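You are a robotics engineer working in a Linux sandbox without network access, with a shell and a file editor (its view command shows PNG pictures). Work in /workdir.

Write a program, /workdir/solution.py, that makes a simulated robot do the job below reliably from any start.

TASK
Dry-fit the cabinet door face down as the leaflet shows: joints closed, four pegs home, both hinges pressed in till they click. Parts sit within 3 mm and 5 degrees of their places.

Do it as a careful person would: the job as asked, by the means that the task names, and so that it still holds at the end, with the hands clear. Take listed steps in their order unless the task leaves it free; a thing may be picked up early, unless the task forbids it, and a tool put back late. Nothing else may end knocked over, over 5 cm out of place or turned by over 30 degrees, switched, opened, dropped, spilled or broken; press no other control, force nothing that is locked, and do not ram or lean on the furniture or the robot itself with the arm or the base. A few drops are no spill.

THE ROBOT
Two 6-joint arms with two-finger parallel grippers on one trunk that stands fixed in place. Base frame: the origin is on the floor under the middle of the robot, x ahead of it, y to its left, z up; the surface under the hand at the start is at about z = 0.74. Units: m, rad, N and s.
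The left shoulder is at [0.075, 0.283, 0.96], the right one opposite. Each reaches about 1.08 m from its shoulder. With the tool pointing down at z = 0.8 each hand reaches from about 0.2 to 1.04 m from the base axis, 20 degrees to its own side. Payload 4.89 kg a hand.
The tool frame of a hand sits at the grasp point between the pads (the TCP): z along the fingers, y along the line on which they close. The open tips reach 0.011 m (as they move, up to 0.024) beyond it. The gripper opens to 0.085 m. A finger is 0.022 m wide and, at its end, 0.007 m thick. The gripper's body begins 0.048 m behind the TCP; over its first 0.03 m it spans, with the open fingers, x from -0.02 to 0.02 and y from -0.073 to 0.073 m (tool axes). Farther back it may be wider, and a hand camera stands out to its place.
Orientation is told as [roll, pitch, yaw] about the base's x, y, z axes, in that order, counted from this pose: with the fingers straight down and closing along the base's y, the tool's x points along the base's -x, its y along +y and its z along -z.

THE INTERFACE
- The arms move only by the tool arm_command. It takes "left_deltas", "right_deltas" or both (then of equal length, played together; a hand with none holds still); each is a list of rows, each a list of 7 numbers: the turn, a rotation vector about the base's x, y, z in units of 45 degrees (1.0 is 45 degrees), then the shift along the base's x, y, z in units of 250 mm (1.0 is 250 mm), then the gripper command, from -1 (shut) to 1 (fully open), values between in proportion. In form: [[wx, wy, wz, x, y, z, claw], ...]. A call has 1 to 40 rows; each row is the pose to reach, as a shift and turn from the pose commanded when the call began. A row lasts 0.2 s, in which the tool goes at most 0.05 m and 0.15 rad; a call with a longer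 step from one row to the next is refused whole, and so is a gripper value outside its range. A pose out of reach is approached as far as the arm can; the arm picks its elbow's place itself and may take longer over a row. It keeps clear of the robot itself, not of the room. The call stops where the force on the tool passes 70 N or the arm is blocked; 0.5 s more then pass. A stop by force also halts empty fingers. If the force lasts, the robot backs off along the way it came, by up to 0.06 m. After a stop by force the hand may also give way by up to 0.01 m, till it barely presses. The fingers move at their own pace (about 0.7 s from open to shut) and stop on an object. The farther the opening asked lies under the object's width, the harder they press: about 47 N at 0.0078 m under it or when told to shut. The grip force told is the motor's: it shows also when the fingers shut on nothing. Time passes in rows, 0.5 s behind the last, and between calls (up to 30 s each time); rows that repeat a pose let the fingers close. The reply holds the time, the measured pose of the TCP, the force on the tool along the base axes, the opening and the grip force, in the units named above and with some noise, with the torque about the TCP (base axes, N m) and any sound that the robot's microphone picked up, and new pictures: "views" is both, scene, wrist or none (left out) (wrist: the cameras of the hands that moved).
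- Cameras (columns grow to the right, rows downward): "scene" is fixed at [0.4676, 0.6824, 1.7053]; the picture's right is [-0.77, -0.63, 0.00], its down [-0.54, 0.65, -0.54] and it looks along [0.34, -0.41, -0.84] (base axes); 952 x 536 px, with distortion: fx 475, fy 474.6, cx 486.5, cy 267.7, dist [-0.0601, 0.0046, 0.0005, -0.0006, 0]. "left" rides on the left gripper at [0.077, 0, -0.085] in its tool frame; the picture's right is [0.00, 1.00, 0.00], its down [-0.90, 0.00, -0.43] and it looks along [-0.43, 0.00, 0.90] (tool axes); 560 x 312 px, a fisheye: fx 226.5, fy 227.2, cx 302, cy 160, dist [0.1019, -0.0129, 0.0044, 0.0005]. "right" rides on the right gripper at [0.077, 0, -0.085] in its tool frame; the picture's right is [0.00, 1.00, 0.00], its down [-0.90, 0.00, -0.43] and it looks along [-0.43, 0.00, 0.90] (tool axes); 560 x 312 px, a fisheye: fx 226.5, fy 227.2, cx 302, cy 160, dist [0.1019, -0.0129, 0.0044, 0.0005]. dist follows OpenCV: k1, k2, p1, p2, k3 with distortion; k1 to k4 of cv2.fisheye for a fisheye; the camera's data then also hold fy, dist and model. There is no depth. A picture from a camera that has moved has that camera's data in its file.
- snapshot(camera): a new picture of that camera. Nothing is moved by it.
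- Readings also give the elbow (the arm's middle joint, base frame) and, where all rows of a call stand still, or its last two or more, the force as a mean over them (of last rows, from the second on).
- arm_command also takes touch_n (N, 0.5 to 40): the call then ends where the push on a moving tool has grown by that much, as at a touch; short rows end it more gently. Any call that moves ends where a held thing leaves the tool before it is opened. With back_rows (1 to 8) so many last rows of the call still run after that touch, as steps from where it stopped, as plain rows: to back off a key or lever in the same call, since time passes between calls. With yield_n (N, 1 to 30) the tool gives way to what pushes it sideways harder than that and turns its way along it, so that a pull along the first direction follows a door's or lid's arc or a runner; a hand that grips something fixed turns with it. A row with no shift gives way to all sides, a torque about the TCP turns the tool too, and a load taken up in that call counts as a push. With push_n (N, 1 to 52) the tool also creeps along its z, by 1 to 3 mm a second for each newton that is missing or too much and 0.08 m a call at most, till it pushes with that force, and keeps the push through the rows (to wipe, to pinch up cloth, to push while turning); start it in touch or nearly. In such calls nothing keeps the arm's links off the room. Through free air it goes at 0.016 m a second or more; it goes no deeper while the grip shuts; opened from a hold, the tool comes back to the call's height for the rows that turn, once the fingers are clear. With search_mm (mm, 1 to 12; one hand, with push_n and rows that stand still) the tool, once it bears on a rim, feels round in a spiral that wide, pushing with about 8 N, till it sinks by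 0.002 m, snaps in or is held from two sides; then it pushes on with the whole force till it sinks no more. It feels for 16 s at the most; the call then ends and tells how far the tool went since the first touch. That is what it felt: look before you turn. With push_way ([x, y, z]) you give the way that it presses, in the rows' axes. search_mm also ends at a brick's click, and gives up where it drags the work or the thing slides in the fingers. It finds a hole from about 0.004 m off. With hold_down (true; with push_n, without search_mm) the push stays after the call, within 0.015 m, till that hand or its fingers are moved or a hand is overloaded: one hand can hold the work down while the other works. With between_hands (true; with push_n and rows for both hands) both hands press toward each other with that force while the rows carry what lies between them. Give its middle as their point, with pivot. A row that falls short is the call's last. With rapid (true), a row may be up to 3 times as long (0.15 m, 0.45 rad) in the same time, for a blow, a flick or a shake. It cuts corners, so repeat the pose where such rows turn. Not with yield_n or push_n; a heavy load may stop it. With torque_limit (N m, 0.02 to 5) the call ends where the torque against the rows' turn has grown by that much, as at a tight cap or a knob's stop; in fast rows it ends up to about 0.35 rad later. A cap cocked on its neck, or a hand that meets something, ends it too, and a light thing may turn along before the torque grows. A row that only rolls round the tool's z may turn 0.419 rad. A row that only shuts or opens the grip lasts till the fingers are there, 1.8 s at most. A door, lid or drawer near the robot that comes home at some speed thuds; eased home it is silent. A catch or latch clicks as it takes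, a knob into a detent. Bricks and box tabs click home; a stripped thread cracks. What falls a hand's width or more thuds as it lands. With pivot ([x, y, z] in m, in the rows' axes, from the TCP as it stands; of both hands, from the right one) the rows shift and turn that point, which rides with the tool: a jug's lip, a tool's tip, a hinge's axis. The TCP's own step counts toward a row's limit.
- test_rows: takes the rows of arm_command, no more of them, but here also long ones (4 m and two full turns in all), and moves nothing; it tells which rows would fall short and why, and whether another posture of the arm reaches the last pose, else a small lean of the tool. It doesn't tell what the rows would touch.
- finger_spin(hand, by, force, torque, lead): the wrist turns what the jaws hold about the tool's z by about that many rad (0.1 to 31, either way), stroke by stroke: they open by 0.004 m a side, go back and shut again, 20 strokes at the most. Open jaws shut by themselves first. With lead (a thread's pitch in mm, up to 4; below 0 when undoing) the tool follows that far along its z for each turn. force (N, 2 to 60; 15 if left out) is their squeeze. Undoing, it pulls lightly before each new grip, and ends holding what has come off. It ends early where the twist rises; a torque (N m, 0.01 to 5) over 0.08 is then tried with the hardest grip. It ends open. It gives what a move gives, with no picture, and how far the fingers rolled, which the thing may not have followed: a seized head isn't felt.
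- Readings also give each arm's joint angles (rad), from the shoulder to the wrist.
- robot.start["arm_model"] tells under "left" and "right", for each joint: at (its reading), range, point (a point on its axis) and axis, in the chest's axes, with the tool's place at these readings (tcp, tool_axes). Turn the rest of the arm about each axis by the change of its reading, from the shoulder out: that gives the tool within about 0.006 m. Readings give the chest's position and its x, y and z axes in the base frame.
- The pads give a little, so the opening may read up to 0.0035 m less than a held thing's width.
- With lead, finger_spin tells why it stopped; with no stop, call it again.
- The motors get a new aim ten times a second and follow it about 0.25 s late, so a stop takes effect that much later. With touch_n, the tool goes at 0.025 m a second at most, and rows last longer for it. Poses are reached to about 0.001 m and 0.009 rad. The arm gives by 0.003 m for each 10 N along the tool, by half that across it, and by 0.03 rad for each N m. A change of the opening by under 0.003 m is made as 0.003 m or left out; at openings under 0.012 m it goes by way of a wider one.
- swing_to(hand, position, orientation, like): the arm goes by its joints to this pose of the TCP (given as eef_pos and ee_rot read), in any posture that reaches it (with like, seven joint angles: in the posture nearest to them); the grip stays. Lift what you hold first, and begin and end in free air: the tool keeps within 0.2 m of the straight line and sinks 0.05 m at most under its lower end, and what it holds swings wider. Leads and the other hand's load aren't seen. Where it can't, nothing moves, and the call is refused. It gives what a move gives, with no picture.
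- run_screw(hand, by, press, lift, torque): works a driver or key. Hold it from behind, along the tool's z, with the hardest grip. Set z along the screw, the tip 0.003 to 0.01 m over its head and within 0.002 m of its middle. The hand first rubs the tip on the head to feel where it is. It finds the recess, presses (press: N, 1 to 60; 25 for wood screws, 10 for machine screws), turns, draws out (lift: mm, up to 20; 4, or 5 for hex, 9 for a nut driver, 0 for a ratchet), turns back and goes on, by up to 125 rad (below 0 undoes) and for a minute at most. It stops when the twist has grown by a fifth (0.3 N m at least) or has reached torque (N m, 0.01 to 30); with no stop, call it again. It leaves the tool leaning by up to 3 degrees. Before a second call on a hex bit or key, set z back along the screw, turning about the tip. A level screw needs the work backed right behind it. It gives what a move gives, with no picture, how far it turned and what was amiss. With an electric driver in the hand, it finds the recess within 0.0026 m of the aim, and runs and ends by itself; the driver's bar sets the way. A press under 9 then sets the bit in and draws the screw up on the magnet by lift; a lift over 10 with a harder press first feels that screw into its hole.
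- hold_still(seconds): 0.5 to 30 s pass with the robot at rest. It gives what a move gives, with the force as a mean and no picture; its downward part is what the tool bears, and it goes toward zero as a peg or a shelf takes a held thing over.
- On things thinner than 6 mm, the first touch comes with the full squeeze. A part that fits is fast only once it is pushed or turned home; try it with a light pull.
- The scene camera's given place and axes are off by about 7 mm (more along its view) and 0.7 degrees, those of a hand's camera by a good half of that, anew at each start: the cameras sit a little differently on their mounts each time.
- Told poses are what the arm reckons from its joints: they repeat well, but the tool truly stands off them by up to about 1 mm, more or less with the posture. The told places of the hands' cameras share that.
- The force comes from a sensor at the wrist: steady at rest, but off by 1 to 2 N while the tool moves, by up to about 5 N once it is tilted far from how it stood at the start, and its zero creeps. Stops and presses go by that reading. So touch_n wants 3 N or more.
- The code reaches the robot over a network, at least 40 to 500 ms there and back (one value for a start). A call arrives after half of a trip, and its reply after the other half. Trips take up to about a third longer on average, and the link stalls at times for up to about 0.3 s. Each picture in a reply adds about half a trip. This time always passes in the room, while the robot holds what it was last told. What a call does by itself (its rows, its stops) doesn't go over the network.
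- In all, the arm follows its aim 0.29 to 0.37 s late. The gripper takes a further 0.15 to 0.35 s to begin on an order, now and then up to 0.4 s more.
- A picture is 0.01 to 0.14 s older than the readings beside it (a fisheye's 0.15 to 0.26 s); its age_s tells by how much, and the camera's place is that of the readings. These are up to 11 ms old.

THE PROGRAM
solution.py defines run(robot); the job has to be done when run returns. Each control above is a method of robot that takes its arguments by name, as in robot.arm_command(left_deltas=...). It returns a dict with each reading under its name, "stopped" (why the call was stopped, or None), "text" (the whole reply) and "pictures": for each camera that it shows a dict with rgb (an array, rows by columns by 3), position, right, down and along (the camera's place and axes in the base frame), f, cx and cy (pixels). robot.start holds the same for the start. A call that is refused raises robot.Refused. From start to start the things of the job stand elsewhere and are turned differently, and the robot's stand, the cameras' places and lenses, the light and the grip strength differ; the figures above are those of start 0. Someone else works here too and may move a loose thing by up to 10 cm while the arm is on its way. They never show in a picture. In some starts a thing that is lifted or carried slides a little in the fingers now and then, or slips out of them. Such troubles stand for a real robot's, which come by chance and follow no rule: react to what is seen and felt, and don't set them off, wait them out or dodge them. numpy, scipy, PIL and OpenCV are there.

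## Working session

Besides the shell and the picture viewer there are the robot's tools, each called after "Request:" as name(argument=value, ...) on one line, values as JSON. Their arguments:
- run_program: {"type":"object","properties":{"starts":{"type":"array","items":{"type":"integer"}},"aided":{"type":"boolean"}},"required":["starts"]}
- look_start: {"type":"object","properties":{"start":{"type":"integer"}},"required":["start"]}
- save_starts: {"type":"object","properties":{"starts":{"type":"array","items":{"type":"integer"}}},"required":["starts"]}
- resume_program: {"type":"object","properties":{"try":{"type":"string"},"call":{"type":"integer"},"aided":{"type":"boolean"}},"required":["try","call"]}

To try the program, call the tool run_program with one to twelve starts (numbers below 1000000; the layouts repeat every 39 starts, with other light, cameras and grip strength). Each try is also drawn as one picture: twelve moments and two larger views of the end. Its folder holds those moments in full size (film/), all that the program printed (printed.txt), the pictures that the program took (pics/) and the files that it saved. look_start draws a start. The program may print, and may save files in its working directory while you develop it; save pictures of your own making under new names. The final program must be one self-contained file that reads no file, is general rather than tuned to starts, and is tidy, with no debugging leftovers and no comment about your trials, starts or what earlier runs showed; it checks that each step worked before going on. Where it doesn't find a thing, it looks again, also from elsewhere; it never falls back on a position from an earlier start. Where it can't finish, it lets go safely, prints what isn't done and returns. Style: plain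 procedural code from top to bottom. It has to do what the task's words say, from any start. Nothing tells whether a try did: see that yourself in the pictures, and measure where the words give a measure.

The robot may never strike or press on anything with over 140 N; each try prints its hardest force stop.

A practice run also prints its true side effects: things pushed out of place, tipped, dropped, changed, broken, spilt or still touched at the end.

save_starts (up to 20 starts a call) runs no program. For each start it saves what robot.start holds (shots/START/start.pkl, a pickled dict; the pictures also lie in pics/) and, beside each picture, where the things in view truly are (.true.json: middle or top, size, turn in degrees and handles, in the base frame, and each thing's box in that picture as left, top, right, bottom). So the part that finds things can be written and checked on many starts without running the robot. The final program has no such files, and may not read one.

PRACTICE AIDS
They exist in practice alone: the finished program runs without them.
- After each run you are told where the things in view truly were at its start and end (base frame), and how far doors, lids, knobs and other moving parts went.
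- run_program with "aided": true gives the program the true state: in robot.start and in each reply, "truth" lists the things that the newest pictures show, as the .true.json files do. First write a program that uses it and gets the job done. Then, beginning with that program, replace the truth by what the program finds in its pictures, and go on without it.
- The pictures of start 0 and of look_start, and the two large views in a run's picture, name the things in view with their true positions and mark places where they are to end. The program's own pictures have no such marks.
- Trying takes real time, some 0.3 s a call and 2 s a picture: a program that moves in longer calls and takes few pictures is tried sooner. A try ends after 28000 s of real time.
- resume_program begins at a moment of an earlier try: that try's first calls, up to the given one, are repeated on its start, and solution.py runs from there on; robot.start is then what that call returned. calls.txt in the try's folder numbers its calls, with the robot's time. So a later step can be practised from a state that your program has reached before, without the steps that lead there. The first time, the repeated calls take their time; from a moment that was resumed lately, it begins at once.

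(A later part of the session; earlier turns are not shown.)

Request:
run_program(starts=[5012,5013,5014,5015,5016,5017,5018,5019,5020,5021,5022,5023])

```text
start 5012: the program ran to its end; ended at 1528 s after 725 calls; force stops 0; side effects: none; picture: runs/023_start5012/film.png
truly, at the start (base frame, m): plain stile middle [0.775, -0.205, 0.758], turned 0.0 degrees; grooved rail middle [0.743, 0.006, 0.758], turned 129.0 degrees; grooved rail middle [0.735, -0.12, 0.758], turned 90.0 degrees; beadboard plank middle [0.636, 0.325, 0.755], turned -71.0 degrees; beadboard plank middle [0.735, 0.48, 0.755], turned 0.0 degrees; beadboard plank middle [0.705, 0.63, 0.754], turned 142.0 degrees; walnut peg middle [0.9, -0.02, 0.769], turned -90.0 degrees; walnut peg middle [0.9, -0.06, 0.769], turned -90.0 degrees; walnut peg middle [0.9, -0.1, 0.769], turned -90.0 degrees; walnut peg middle [0.9, -0.14, 0.769], turned -90.0 degrees; cup hinge middle [0.795, 0.391, 0.761], turned -155.0 degrees; cup hinge middle [0.964, 0.58, 0.756], turned 170.0 degrees; door parts board middle [0.775, 0.18, 0.751], turned -90.0 degrees; hinge stile middle [0.9, 0.18, 0.758], turned -90.0 degrees
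truly, at the end (base frame, m): plain stile middle [0.698, 0.179, 0.758], turned 90.0 degrees; grooved rail middle [0.799, 0.055, 0.758], turned 90.0 degrees; grooved rail middle [0.799, 0.304, 0.758], turned -90.0 degrees; beadboard plank middle [0.75, 0.18, 0.761], turned -90.0 degrees; beadboard plank middle [0.85, 0.179, 0.761], turned 90.0 degrees; beadboard plank middle [0.8, 0.179, 0.761], turned 90.0 degrees; walnut peg middle [0.887, 0.055, 0.772], turned -105.0 degrees; walnut peg middle [0.887, 0.304, 0.772], turned -75.0 degrees; walnut peg middle [0.71, 0.304, 0.772], turned -45.0 degrees; walnut peg middle [0.711, 0.054, 0.772], turned -75.0 degrees; cup hinge middle [0.903, 0.109, 0.795], turned -90.0 degrees; cup hinge middle [0.903, 0.249, 0.795], turned -90.0 degrees
Setback: the left hand did not get where it was sent
Setback: the left hand did not get where it was sent
Setback: the left hand did not get where it was sent
Setback: the left hand did not get where it was sent

start 5013: the program ran to its end; ended at 1238 s after 619 calls; force stops 0; side effects: none; picture: runs/023_start5013/film.png
truly, at the start (base frame, m): plain stile middle [0.777, -0.319, 0.756], turned 180.0 degrees; grooved rail middle [0.787, -0.046, 0.758], turned 177.0 degrees; grooved rail middle [0.649, 0.091, 0.758], turned 8.0 degrees; beadboard plank middle [0.735, 0.345, 0.755], turned 0.0 degrees; beadboard plank middle [0.735, 0.43, 0.755], turned 0.0 degrees; beadboard plank middle [0.794, 0.579, 0.754], turned 16.0 degrees; walnut peg middle [0.9, -0.07, 0.769], turned -90.0 degrees; walnut peg middle [0.9, -0.11, 0.769], turned -90.0 degrees; walnut peg middle [0.9, -0.15, 0.769], turned -90.0 degrees; walnut peg middle [0.9, -0.19, 0.769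], turned -90.0 degrees; cup hinge middle [0.905, 0.326, 0.761], turned -31.0 degrees; cup hinge middle [0.94, 0.526, 0.756], turned -116.0 degrees; door parts board middle [0.775, 0.13, 0.751], turned -90.0 degrees; hinge stile middle [0.9, 0.13, 0.758], turned -90.0 degrees
truly, at the end (base frame, m): plain stile middle [0.698, 0.13, 0.758], turned 90.0 degrees; grooved rail middle [0.799, 0.004, 0.758], turned 90.0 degrees; grooved rail middle [0.799, 0.254, 0.758], turned -90.0 degrees; beadboard plank middle [0.85, 0.13, 0.761], turned 90.0 degrees; beadboard plank middle [0.8, 0.129, 0.761], turned 90.0 degrees; beadboard plank middle [0.75, 0.129, 0.761], turned 90.0 degrees; walnut peg middle [0.887, 0.005, 0.772], turned -61.0 degrees; walnut peg middle [0.887, 0.254, 0.772], turned -105.0 degrees; walnut peg middle [0.711, 0.255, 0.772], turned -45.0 degrees; walnut peg middle [0.711, 0.005, 0.772], turned 92.0 degrees; cup hinge middle [0.903, 0.06, 0.795], turned -90.0 degrees; cup hinge middle [0.903, 0.2, 0.795], turned -90.0 degrees

start 5014: the program ran to its end; ended at 1226 s after 577 calls; force stops 0; side effects: none; picture: runs/023_start5014/film.png
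truly, at the start (base frame, m): plain stile middle [0.936, -0.261, 0.758], turned 178.0 degrees; grooved rail middle [0.718, 0.003, 0.758], turned 151.0 degrees; grooved rail middle [0.768, -0.18, 0.758], turned -95.0 degrees; beadboard plank middle [0.735, 0.345, 0.755], turned 0.0 degrees; beadboard plank middle [0.738, 0.44, 0.755], turned 176.0 degrees; beadboard plank middle [0.909, 0.553, 0.755], turned -17.0 degrees; walnut peg middle [0.9, -0.07, 0.769], turned -90.0 degrees; walnut peg middle [0.9, -0.11, 0.769], turned -90.0 degrees; walnut peg middle [0.9, -0.15, 0.769], turned -90.0 degrees; walnut peg middle [0.9, -0.19, 0.769], turned -90.0 degrees; cup hinge middle [0.743, 0.243, 0.761], turned 7.0 degrees; cup hinge middle [0.804, 0.265, 0.761], turned -85.0 degrees; door parts board middle [0.775, 0.13, 0.751], turned -90.0 degrees
truly, at the end (base frame, m): plain stile middle [0.698, 0.129, 0.758], turned 90.0 degrees; grooved rail middle [0.799, 0.004, 0.758], turned 90.0 degrees; grooved rail middle [0.798, 0.254, 0.758], turned -90.0 degrees; beadboard plank middle [0.849, 0.13, 0.761], turned 90.0 degrees; beadboard plank middle [0.799, 0.129, 0.761], turned -90.0 degrees; beadboard plank middle [0.749, 0.129, 0.761], turned -90.0 degrees; walnut peg middle [0.887, 0.004, 0.772], turned -104.0 degrees; walnut peg middle [0.886, 0.254, 0.772], turned 30.0 degrees; walnut peg middle [0.711, 0.254, 0.772], turned -45.0 degrees; walnut peg middle [0.711, 0.004, 0.772], turned 91.0 degrees; cup hinge middle [0.903, 0.059, 0.795], turned -90.0 degrees; cup hinge middle [0.902, 0.199, 0.795], turned -90.0 degrees

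start 5015: the program ran to its end; ended at 1134 s after 577 calls; force stops 0; side effects: none; picture: runs/023_start5015/film.png
truly, at the start (base frame, m): plain stile middle [0.868, -0.328, 0.757], turned 18.0 degrees; grooved rail middle [0.698, 0.019, 0.758], turned 172.0 degrees; grooved rail middle [0.735, -0.17, 0.758], turned 90.0 degrees; beadboard plank middle [0.712, 0.257, 0.755], turned 22.0 degrees; beadboard plank middle [0.717, 0.46, 0.755], turned -22.0 degrees; beadboard plank middle [0.83, 0.584, 0.753], turned -10.0 degrees; walnut peg middle [0.9, -0.07, 0.769], turned -90.0 degrees; walnut peg middle [0.9, -0.11, 0.769], turned -90.0 degrees; walnut peg middle [0.9, -0.15, 0.769], turned -90.0 degrees; walnut peg middle [0.9, -0.19, 0.769], turned -90.0 degrees; cup hinge middle [0.914, 0.345, 0.761], turned 20.0 degrees; cup hinge middle [0.947, 0.457, 0.759], turned -136.0 degrees; door parts board middle [0.775, 0.13, 0.751], turned -90.0 degrees; hinge stile middle [0.9, 0.13, 0.758], turned -90.0 degrees
truly, at the end (base frame, m): plain stile middle [0.698, 0.129, 0.758], turned 90.0 degrees; grooved rail middle [0.799, 0.004, 0.758], turned 90.0 degrees; grooved rail middle [0.799, 0.254, 0.758], turned -90.0 degrees; beadboard plank middle [0.75, 0.13, 0.761], turned -90.0 degrees; beadboard plank middle [0.85, 0.13, 0.761], turned -90.0 degrees; beadboard plank middle [0.8, 0.129, 0.761], turned -90.0 degrees; walnut peg middle [0.887, 0.255, 0.772], turned -75.0 degrees; walnut peg middle [0.887, 0.005, 0.772], turned -12.0 degrees; walnut peg middle [0.711, 0.254, 0.772], turned -45.0 degrees; walnut peg middle [0.711, 0.003, 0.772], turned -75.0 degrees; cup hinge middle [0.903, 0.06, 0.795], turned -90.0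 degrees; cup hinge middle [0.903, 0.2, 0.795], turned -90.0 degrees
Setback: a part slipped out of the left hand

start 5016: the program ran to its end; ended at 1201 s after 622 calls; force stops 0; side effects: none; picture: runs/023_start5016/film.png
truly, at the start (base frame, m): plain stile middle [0.718, -0.264, 0.758], turned -82.0 degrees; grooved rail middle [0.73, -0.008, 0.758], turned 83.0 degrees; grooved rail middle [0.653, 0.203, 0.758], turned -135.0 degrees; beadboard plank middle [0.735, 0.395, 0.755], turned 0.0 degrees; beadboard plank middle [0.735, 0.48, 0.755], turned 0.0 degrees; beadboard plank middle [0.735, 0.565, 0.755], turned 0.0 degrees; walnut peg middle [0.9, -0.02, 0.769], turned -90.0 degrees; walnut peg middle [0.9, -0.06, 0.769], turned -90.0 degrees; walnut peg middle [0.9, -0.1, 0.769], turned -90.0 degrees; walnut peg middle [0.9, -0.14, 0.769], turned -90.0 degrees; cup hinge middle [0.943, 0.608, 0.757], turned -177.0 degrees; cup hinge middle [0.737, 0.323, 0.761], turned 53.0 degrees; door parts board middle [0.775, 0.18, 0.751], turned -90.0 degrees; hinge stile middle [0.9, 0.18, 0.758], turned -90.0 degrees
truly, at the end (base frame, m): plain stile middle [0.697, 0.178, 0.758], turned 90.0 degrees; grooved rail middle [0.798, 0.054, 0.758], turned 90.0 degrees; grooved rail middle [0.798, 0.303, 0.758], turned -90.0 degrees; beadboard plank middle [0.849, 0.179, 0.761], turned 90.0 degrees; beadboard plank middle [0.799, 0.179, 0.761], turned 90.0 degrees; beadboard plank middle [0.749, 0.179, 0.761], turned -90.0 degrees; walnut peg middle [0.886, 0.054, 0.772], turned -105.0 degrees; walnut peg middle [0.885, 0.304, 0.772], turned -76.0 degrees; walnut peg middle [0.71, 0.303, 0.772], turned -44.0 degrees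; walnut peg middle [0.71, 0.053, 0.772], turned -75.0 degrees; cup hinge middle [0.902, 0.249, 0.795], turned -90.0 degrees; cup hinge middle [0.902, 0.109, 0.795], turned -90.0 degrees
Setback: a finger met something beside the plank

start 5017: the program ran to its end; ended at 1131 s after 589 calls; force stops 0; side effects: none; picture: runs/023_start5017/film.png
truly, at the start (base frame, m): plain stile middle [0.757, -0.347, 0.758], turned 156.0 degrees; grooved rail middle [0.735, -0.057, 0.758], turned 9.0 degrees; grooved rail middle [0.735, -0.22, 0.758], turned 90.0 degrees; beadboard plank middle [0.679, 0.208, 0.755], turned 76.0 degrees; beadboard plank middle [0.691, 0.48, 0.755], turned -64.0 degrees; beadboard plank middle [0.92, 0.493, 0.755], turned -11.0 degrees; walnut peg middle [0.9, -0.12, 0.769], turned -90.0 degrees; walnut peg middle [0.9, -0.16, 0.769], turned -90.0 degrees; walnut peg middle [0.9, -0.2, 0.769], turned -90.0 degrees; walnut peg middle [0.9, -0.24, 0.769], turned -90.0 degrees; cup hinge middle [0.82, 0.013, 0.761], turned -65.0 degrees; cup hinge middle [0.934, 0.395, 0.761], turned 0.0 degrees; door parts board middle [0.775, 0.08, 0.751], turned -90.0 degrees; hinge stile middle [0.9, 0.08, 0.758], turned -90.0 degrees
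truly, at the end (base frame, m): plain stile middle [0.698, 0.08, 0.758], turned 90.0 degrees; grooved rail middle [0.799, -0.045, 0.758], turned 90.0 degrees; grooved rail middle [0.799, 0.205, 0.758], turned -90.0 degrees; beadboard plank middle [0.75, 0.079, 0.761], turned -90.0 degrees; beadboard plank middle [0.8, 0.08, 0.761], turned -90.0 degrees; beadboard plank middle [0.85, 0.08, 0.761], turned -90.0 degrees; walnut peg middle [0.887, -0.046, 0.772], turned -60.0 degrees; walnut peg middle [0.887, 0.204, 0.772], turned 32.0 degrees; walnut peg middle [0.711, 0.205, 0.772], turned -45.0 degrees; walnut peg middle [0.711, -0.045, 0.772], turned 91.0 degrees; cup hinge middle [0.903, 0.009, 0.795], turned -90.0 degrees; cup hinge middle [0.903, 0.149, 0.795], turned -90.0 degrees

start 5018: the program ran to its end; ended at 1426 s after 636 calls; force stops 0; side effects: none; picture: runs/023_start5018/film.png
truly, at the start (base frame, m): plain stile middle [0.802, -0.376, 0.756], turned 7.0 degrees; grooved rail middle [0.64, -0.043, 0.758], turned 173.0 degrees; grooved rail middle [0.746, -0.243, 0.758], turned 114.0 degrees; beadboard plank middle [0.735, 0.295, 0.755], turned 0.0 degrees; beadboard plank middle [0.735, 0.38, 0.755], turned 0.0 degrees; beadboard plank middle [0.724, 0.524, 0.755], turned -23.0 degrees; walnut peg middle [0.9, -0.12, 0.769], turned -90.0 degrees; walnut peg middle [0.9, -0.16, 0.769], turned -90.0 degrees; walnut peg middle [0.9, -0.2, 0.769], turned -90.0 degrees; walnut peg middle [0.9, -0.24, 0.769], turned -90.0 degrees; cup hinge middle [0.787, 0.21, 0.761], turned -76.0 degrees; cup hinge middle [0.931, 0.445, 0.761], turned 4.0 degrees; door parts board middle [0.775, 0.08, 0.751], turned -90.0 degrees
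truly, at the end (base frame, m): plain stile middle [0.697, 0.079, 0.758], turned 90.0 degrees; grooved rail middle [0.798, -0.045, 0.758], turned 90.0 degrees; grooved rail middle [0.798, 0.205, 0.758], turned -90.0 degrees; beadboard plank middle [0.849, 0.08, 0.761], turned 90.0 degrees; beadboard plank middle [0.799, 0.08, 0.761], turned 90.0 degrees; beadboard plank middle [0.749, 0.08, 0.761], turned -90.0 degrees; walnut peg middle [0.886, -0.045, 0.772], turned -60.0 degrees; walnut peg middle [0.885, 0.205, 0.772], turned -79.0 degrees; walnut peg middle [0.71, 0.204, 0.772], turned -5.0 degrees; walnut peg middle [0.71, -0.046, 0.772], turned 90.0 degrees; cup hinge middle [0.902, 0.01, 0.795], turned -90.0 degrees; cup hinge middle [0.902, 0.15, 0.795], turned -90.0 degrees; cabinet hinge middle [0.682, 0.892, 0.835], turned 179.0 degrees
Setback: a part slipped out of the left hand
Setback: a part slipped out of the right hand

start 5019: the program ran to its end; ended at 2054 s after 990 calls; force stops 0; side effects: none; picture: runs/023_start5019/film.png
truly, at the start (base frame, m): plain stile middle [0.742, -0.301, 0.758], turned 13.0 degrees; grooved rail middle [0.638, -0.003, 0.758], turned -149.0 degrees; grooved rail middle [0.735, -0.17, 0.758], turned 90.0 degrees; beadboard plank middle [0.662, 0.267, 0.755], turned -47.0 degrees; beadboard plank middle [0.7, 0.42, 0.755], turned -174.0 degrees; beadboard plank middle [0.746, 0.517, 0.755], turned -174.0 degrees; walnut peg middle [0.9, -0.07, 0.769], turned -90.0 degrees; walnut peg middle [0.9, -0.11, 0.769], turned -90.0 degrees; walnut peg middle [0.9, -0.15, 0.769], turned -90.0 degrees; walnut peg middle [0.9, -0.19, 0.769], turned -90.0 degrees; cup hinge middle [0.835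, 0.341, 0.761], turned -103.0 degrees; cup hinge middle [0.946, 0.465, 0.756], turned -66.0 degrees; door parts board middle [0.775, 0.13, 0.751], turned -90.0 degrees
truly, at the end (base frame, m): plain stile middle [0.697, 0.129, 0.758], turned 90.0 degrees; grooved rail middle [0.798, 0.004, 0.758], turned 90.0 degrees; grooved rail middle [0.799, 0.254, 0.758], turned -90.0 degrees; beadboard plank middle [0.749, 0.13, 0.761], turned -90.0 degrees; beadboard plank middle [0.849, 0.129, 0.761], turned -90.0 degrees; beadboard plank middle [0.799, 0.129, 0.761], turned -90.0 degrees; walnut peg middle [0.971, -0.083, 0.744], turned 30.0 degrees; walnut peg middle [0.886, 0.004, 0.772], turned -60.0 degrees; walnut peg middle [0.887, 0.253, 0.772], turned -91.0 degrees; walnut peg middle [0.711, 0.254, 0.772], turned -60.0 degrees; cup hinge middle [0.835, 0.341, 0.761], turned -103.0 degrees; cup hinge middle [0.868, 0.486, 0.761], turned -90.0 degrees
Setback: the hole for the peg is not to be found
Setback: there is no way to move the peg
Setback: there is no way to move the peg
Setback: there is no way to move the peg
Setback: a peg is not where it was
Setback: there is no way to move the peg
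Setback: there is no way to move the peg
Setback: there is no way to move the peg
Setback: a peg is not where it was
Setback: there is no way to move the peg
Setback: there is no way to move the peg
Setback: there is no way to move the peg
Setback: there is no way to move the peg
Not done: door, peg, hinge

start 5020: the program ran to its end; ended at 1591 s after 808 calls; force stops 0; side effects: none; picture: runs/023_start5020/film.png
truly, at the start (base frame, m): plain stile middle [0.836, -0.273, 0.758], turned 3.0 degrees; grooved rail middle [0.7, 0.007, 0.758], turned -153.0 degrees; grooved rail middle [0.691, -0.179, 0.758], turned 100.0 degrees; beadboard plank middle [0.662, 0.273, 0.755], turned -78.0 degrees; beadboard plank middle [0.735, 0.43, 0.755], turned 0.0 degrees; beadboard plank middle [0.735, 0.515, 0.755], turned 0.0 degrees; walnut peg middle [0.9, -0.07, 0.769], turned -90.0 degrees; walnut peg middle [0.9, -0.11, 0.769], turned -90.0 degrees; walnut peg middle [0.9, -0.15, 0.769], turned -90.0 degrees; walnut peg middle [0.9, -0.19, 0.769], turned -90.0 degrees; cup hinge middle [0.942, 0.566, 0.757], turned 171.0 degrees; cup hinge middle [0.96, 0.443, 0.757], turned 27.0 degrees; door parts board middle [0.775, 0.13, 0.751], turned -90.0 degrees
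truly, at the end (base frame, m): plain stile middle [0.697, 0.13, 0.758], turned 90.0 degrees; grooved rail middle [0.799, 0.006, 0.758], turned 90.0 degrees; grooved rail middle [0.798, 0.255, 0.758], turned -90.0 degrees; beadboard plank middle [0.749, 0.131, 0.761], turned -90.0 degrees; beadboard plank middle [0.849, 0.131, 0.761], turned 90.0 degrees; beadboard plank middle [0.799, 0.13, 0.761], turned -90.0 degrees; walnut peg middle [0.886, 0.255, 0.772], turned -122.0 degrees; walnut peg middle [0.886, 0.005, 0.772], turned -60.0 degrees; walnut peg middle [0.71, 0.255, 0.772], turned -45.0 degrees; walnut peg middle [0.71, 0.005, 0.772], turned -75.0 degrees; cup hinge middle [0.902, 0.06, 0.795], turned -90.0 degrees; cup hinge middle [0.902, 0.2, 0.795], turned -90.0 degrees
Setback: a part slipped out of the left hand
Setback: the hinge touches down too early
Setback: the hinge has turned in the fingers
Setback: a part slipped out of the left hand
Setback: a hinge is not where it was

start 5021: the program ran to its end; ended at 1366 s after 662 calls; force stops 0; side effects: none; picture: runs/023_start5021/film.png
truly, at the start (base frame, m): plain stile middle [0.775, -0.205, 0.758], turned 0.0 degrees; grooved rail middle [0.676, 0.055, 0.758], turned -33.0 degrees; grooved rail middle [0.762, -0.104, 0.758], turned 89.0 degrees; beadboard plank middle [0.735, 0.395, 0.755], turned 0.0 degrees; beadboard plank middle [0.735, 0.48, 0.755], turned 0.0 degrees; beadboard plank middle [0.701, 0.561, 0.755], turned -172.0 degrees; walnut peg middle [0.9, -0.02, 0.769], turned -90.0 degrees; walnut peg middle [0.9, -0.06, 0.769], turned -90.0 degrees; walnut peg middle [0.9, -0.1, 0.769], turned -90.0 degrees; walnut peg middle [0.9, -0.14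, 0.769], turned -90.0 degrees; cup hinge middle [0.826, 0.275, 0.761], turned 161.0 degrees; cup hinge middle [0.951, 0.57, 0.76], turned -28.0 degrees; door parts board middle [0.775, 0.18, 0.751], turned -90.0 degrees
truly, at the end (base frame, m): plain stile middle [0.698, 0.18, 0.758], turned 90.0 degrees; grooved rail middle [0.799, 0.055, 0.758], turned 90.0 degrees; grooved rail middle [0.799, 0.304, 0.758], turned -90.0 degrees; beadboard plank middle [0.85, 0.18, 0.761], turned 90.0 degrees; beadboard plank middle [0.8, 0.179, 0.761], turned 90.0 degrees; beadboard plank middle [0.75, 0.179, 0.761], turned -90.0 degrees; walnut peg middle [0.887, 0.055, 0.772], turned -105.0 degrees; walnut peg middle [0.887, 0.304, 0.772], turned -75.0 degrees; walnut peg middle [0.711, 0.054, 0.772], turned 174.0 degrees; walnut peg middle [0.711, 0.305, 0.772], turned -61.0 degrees; cup hinge middle [0.903, 0.109, 0.795], turned -90.0 degrees; cup hinge middle [0.903, 0.249, 0.795], turned -90.0 degrees
Setback: a part slipped out of the left hand
Setback: a part slipped out of the right hand
Setback: a part slipped out of the left hand

start 5022: the program ran to its end; ended at 1374 s after 610 calls; force stops 0; side effects: none; picture: runs/023_start5022/film.png
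truly, at the start (base frame, m): plain stile middle [0.874, -0.223, 0.756], turned 0.0 degrees; grooved rail middle [0.737, 0.114, 0.758], turned -49.0 degrees; grooved rail middle [0.735, -0.07, 0.758], turned 90.0 degrees; beadboard plank middle [0.741, 0.354, 0.755], turned -53.0 degrees; beadboard plank middle [0.735, 0.53, 0.755], turned 0.0 degrees; beadboard plank middle [0.735, 0.615, 0.755], turned 0.0 degrees; walnut peg middle [0.9, 0.03, 0.769], turned -90.0 degrees; walnut peg middle [0.9, -0.01, 0.769], turned -90.0 degrees; walnut peg middle [0.9, -0.05, 0.769], turned -90.0 degrees; walnut peg middle [0.9, -0.09, 0.769], turned -90.0 degrees; cup hinge middle [0.911, 0.554, 0.761], turned 110.0 degrees; cup hinge middle [0.933, 0.66, 0.757], turned -177.0 degrees; door parts board middle [0.775, 0.23, 0.751], turned -90.0 degrees; hinge stile middle [0.9, 0.23, 0.758], turned -90.0 degrees; cabinet door leaflet middle [1.065, 0.23, 0.873], turned -90.0 degrees
truly, at the end (base frame, m): plain stile middle [0.698, 0.229, 0.758], turned 90.0 degrees; grooved rail middle [0.798, 0.104, 0.758], turned 90.0 degrees; grooved rail middle [0.799, 0.354, 0.758], turned -90.0 degrees; beadboard plank middle [0.75, 0.228, 0.761], turned -90.0 degrees; beadboard plank middle [0.85, 0.229, 0.761], turned -90.0 degrees; beadboard plank middle [0.8, 0.228, 0.761], turned -90.0 degrees; walnut peg middle [0.887, 0.104, 0.772], turned -75.0 degrees; walnut peg middle [0.887, 0.354, 0.772], turned -75.0 degrees; walnut peg middle [0.711, 0.353, 0.772], turned -75.0 degrees; walnut peg middle [0.71, 0.104, 0.772], turned -60.0 degrees; cup hinge middle [0.903, 0.159, 0.795], turned -90.0 degrees; cup hinge middle [0.903, 0.299, 0.795], turned -90.0 degrees
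Setback: a finger met something beside the plank

start 5023: the program ran to its end; ended at 1163 s after 590 calls; force stops 0; side effects: none; picture: runs/023_start5023/film.png
truly, at the start (base frame, m): plain stile middle [0.723, -0.294, 0.758], turned 159.0 degrees; grooved rail middle [0.74, -0.154, 0.758], turned -104.0 degrees; grooved rail middle [0.677, 0.005, 0.758], turned 98.0 degrees; beadboard plank middle [0.735, 0.345, 0.755], turned 0.0 degrees; beadboard plank middle [0.735, 0.43, 0.755], turned 0.0 degrees; beadboard plank middle [0.702, 0.576, 0.755], turned 48.0 degrees; walnut peg middle [0.9, -0.07, 0.769], turned -90.0 degrees; walnut peg middle [0.9, -0.11, 0.769], turned -90.0 degrees; walnut peg middle [0.9, -0.15, 0.769], turned -90.0 degrees; walnut peg middle [0.9, -0.19, 0.769], turned -90.0 degrees; cup hinge middle [0.873, 0.586, 0.755], turned -88.0 degrees; cup hinge middle [0.634, 0.258, 0.761], turned -65.0 degrees; door parts board middle [0.775, 0.13, 0.751], turned -90.0 degrees
truly, at the end (base frame, m): plain stile middle [0.698, 0.13, 0.758], turned 90.0 degrees; grooved rail middle [0.799, 0.255, 0.758], turned -90.0 degrees; grooved rail middle [0.799, 0.005, 0.758], turned 90.0 degrees; beadboard plank middle [0.85, 0.13, 0.761], turned 90.0 degrees; beadboard plank middle [0.8, 0.13, 0.761], turned 90.0 degrees; beadboard plank middle [0.75, 0.13, 0.761], turned -90.0 degrees; walnut peg middle [0.887, 0.005, 0.772], turned -61.0 degrees; walnut peg middle [0.887, 0.255, 0.772], turned -48.0 degrees; walnut peg middle [0.711, 0.255, 0.772], turned -45.0 degrees; walnut peg middle [0.711, 0.005, 0.772], turned -75.0 degrees; cup hinge middle [0.903, 0.2, 0.795], turned -90.0 degrees; cup hinge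 middle [0.903, 0.06, 0.795], turned -90.0 degrees
Setback: the left hand does not hold the hinge
```

```bash
cd /workdir; cat runs/023_start5019/printed.txt; ls runs/023_start5019/pics | wc -l; ls runs/023_start5019/film; head -c 1500 runs/023_start5019/calls.txt
```

```text
Setback: the hole for the peg is not to be found
Setback: there is no way to move the peg
Setback: there is no way to move the peg
Setback: there is no way to move the peg
Setback: a peg is not where it was
Setback: there is no way to move the peg
Setback: there is no way to move the peg
Setback: there is no way to move the peg
Setback: a peg is not where it was
Setback: there is no way to move the peg
Setback: there is no way to move the peg
Setback: there is no way to move the peg
Setback: there is no way to move the peg
Not done: door, peg, hinge
596
00_0s.png
01_47s.png
02_124s.png
03_207s.png
04_318s.png
05_494s.png
06_683s.png
07_936s.png
08_1156s.png
09_1429s.png
10_1670s.png
11_2054s.png
1 2.8 s arm_command
2 6.2 s arm_command
3 6.4 s snapshot
4 8.9 s arm_command
5 9.1 s snapshot
6 11.6 s arm_command
7 11.9 s snapshot
8 14.0 s arm_command
9 14.2 s snapshot
10 16.7 s arm_command
11 16.9 s snapshot
12 19.4 s arm_command
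13 19.6 s snapshot
14 22.6 s arm_command
15 26.2 s arm_command
16 26.4 s snapshot
17 28.7 s arm_command
18 28.9 s snapshot
19 31.2 s arm_command
20 31.4 s snapshot
21 33.6 s arm_command
22 33.8 s snapshot
23 36.1 s arm_command
24 36.3 s snapshot
25 38.6 s arm_command
26 38.9 s snapshot
27 46.6 s arm_command
28 46.8 s snapshot
29 50.4 s arm_command
30 50.6 s snapshot
31 52.8 s arm_command
32 53.0 s snapshot
33 57.1 s arm_command
34 57.3 s snapshot
35 62.4 s arm_command
36 65.0 s arm_command
37 65.2 s snapshot
38 71.5 s arm_command
39 75.5 s arm_command
40 75.8 s snapshot
41 79.4 s arm_command
42 79.6 s snapshot
43 81.8 s arm_command
44 82.1 s snapshot
45 86.0 s arm_command
46 86.2 s snapshot
47 89.1 s arm_command
48 89.3 s snapshot
49 124.1 s arm_command
50 128.1 s arm_command
51 128.3 s snapshot
52 130.4 s arm_command
53 130.6 s snapshot
54 132.2 s arm_command
55 134.4 s arm_command
56 136.8 s arm_command
57 138.3 s arm_command
58 143.2 s arm_command
59 145.9 s arm_command
60 147.3 s arm_command
61 148.8 s arm_command
62 151.0 s arm_command
63 151.2 s snapshot
64 153.3 s arm_command
65 153.5 s snapshot
66 155.9 s arm_command
67 157.2 s arm_command
68 159.4 s arm_command
69 161.6 s arm_command
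70 162.7 s arm_command
71 164.1 s arm_command
72 165.
```

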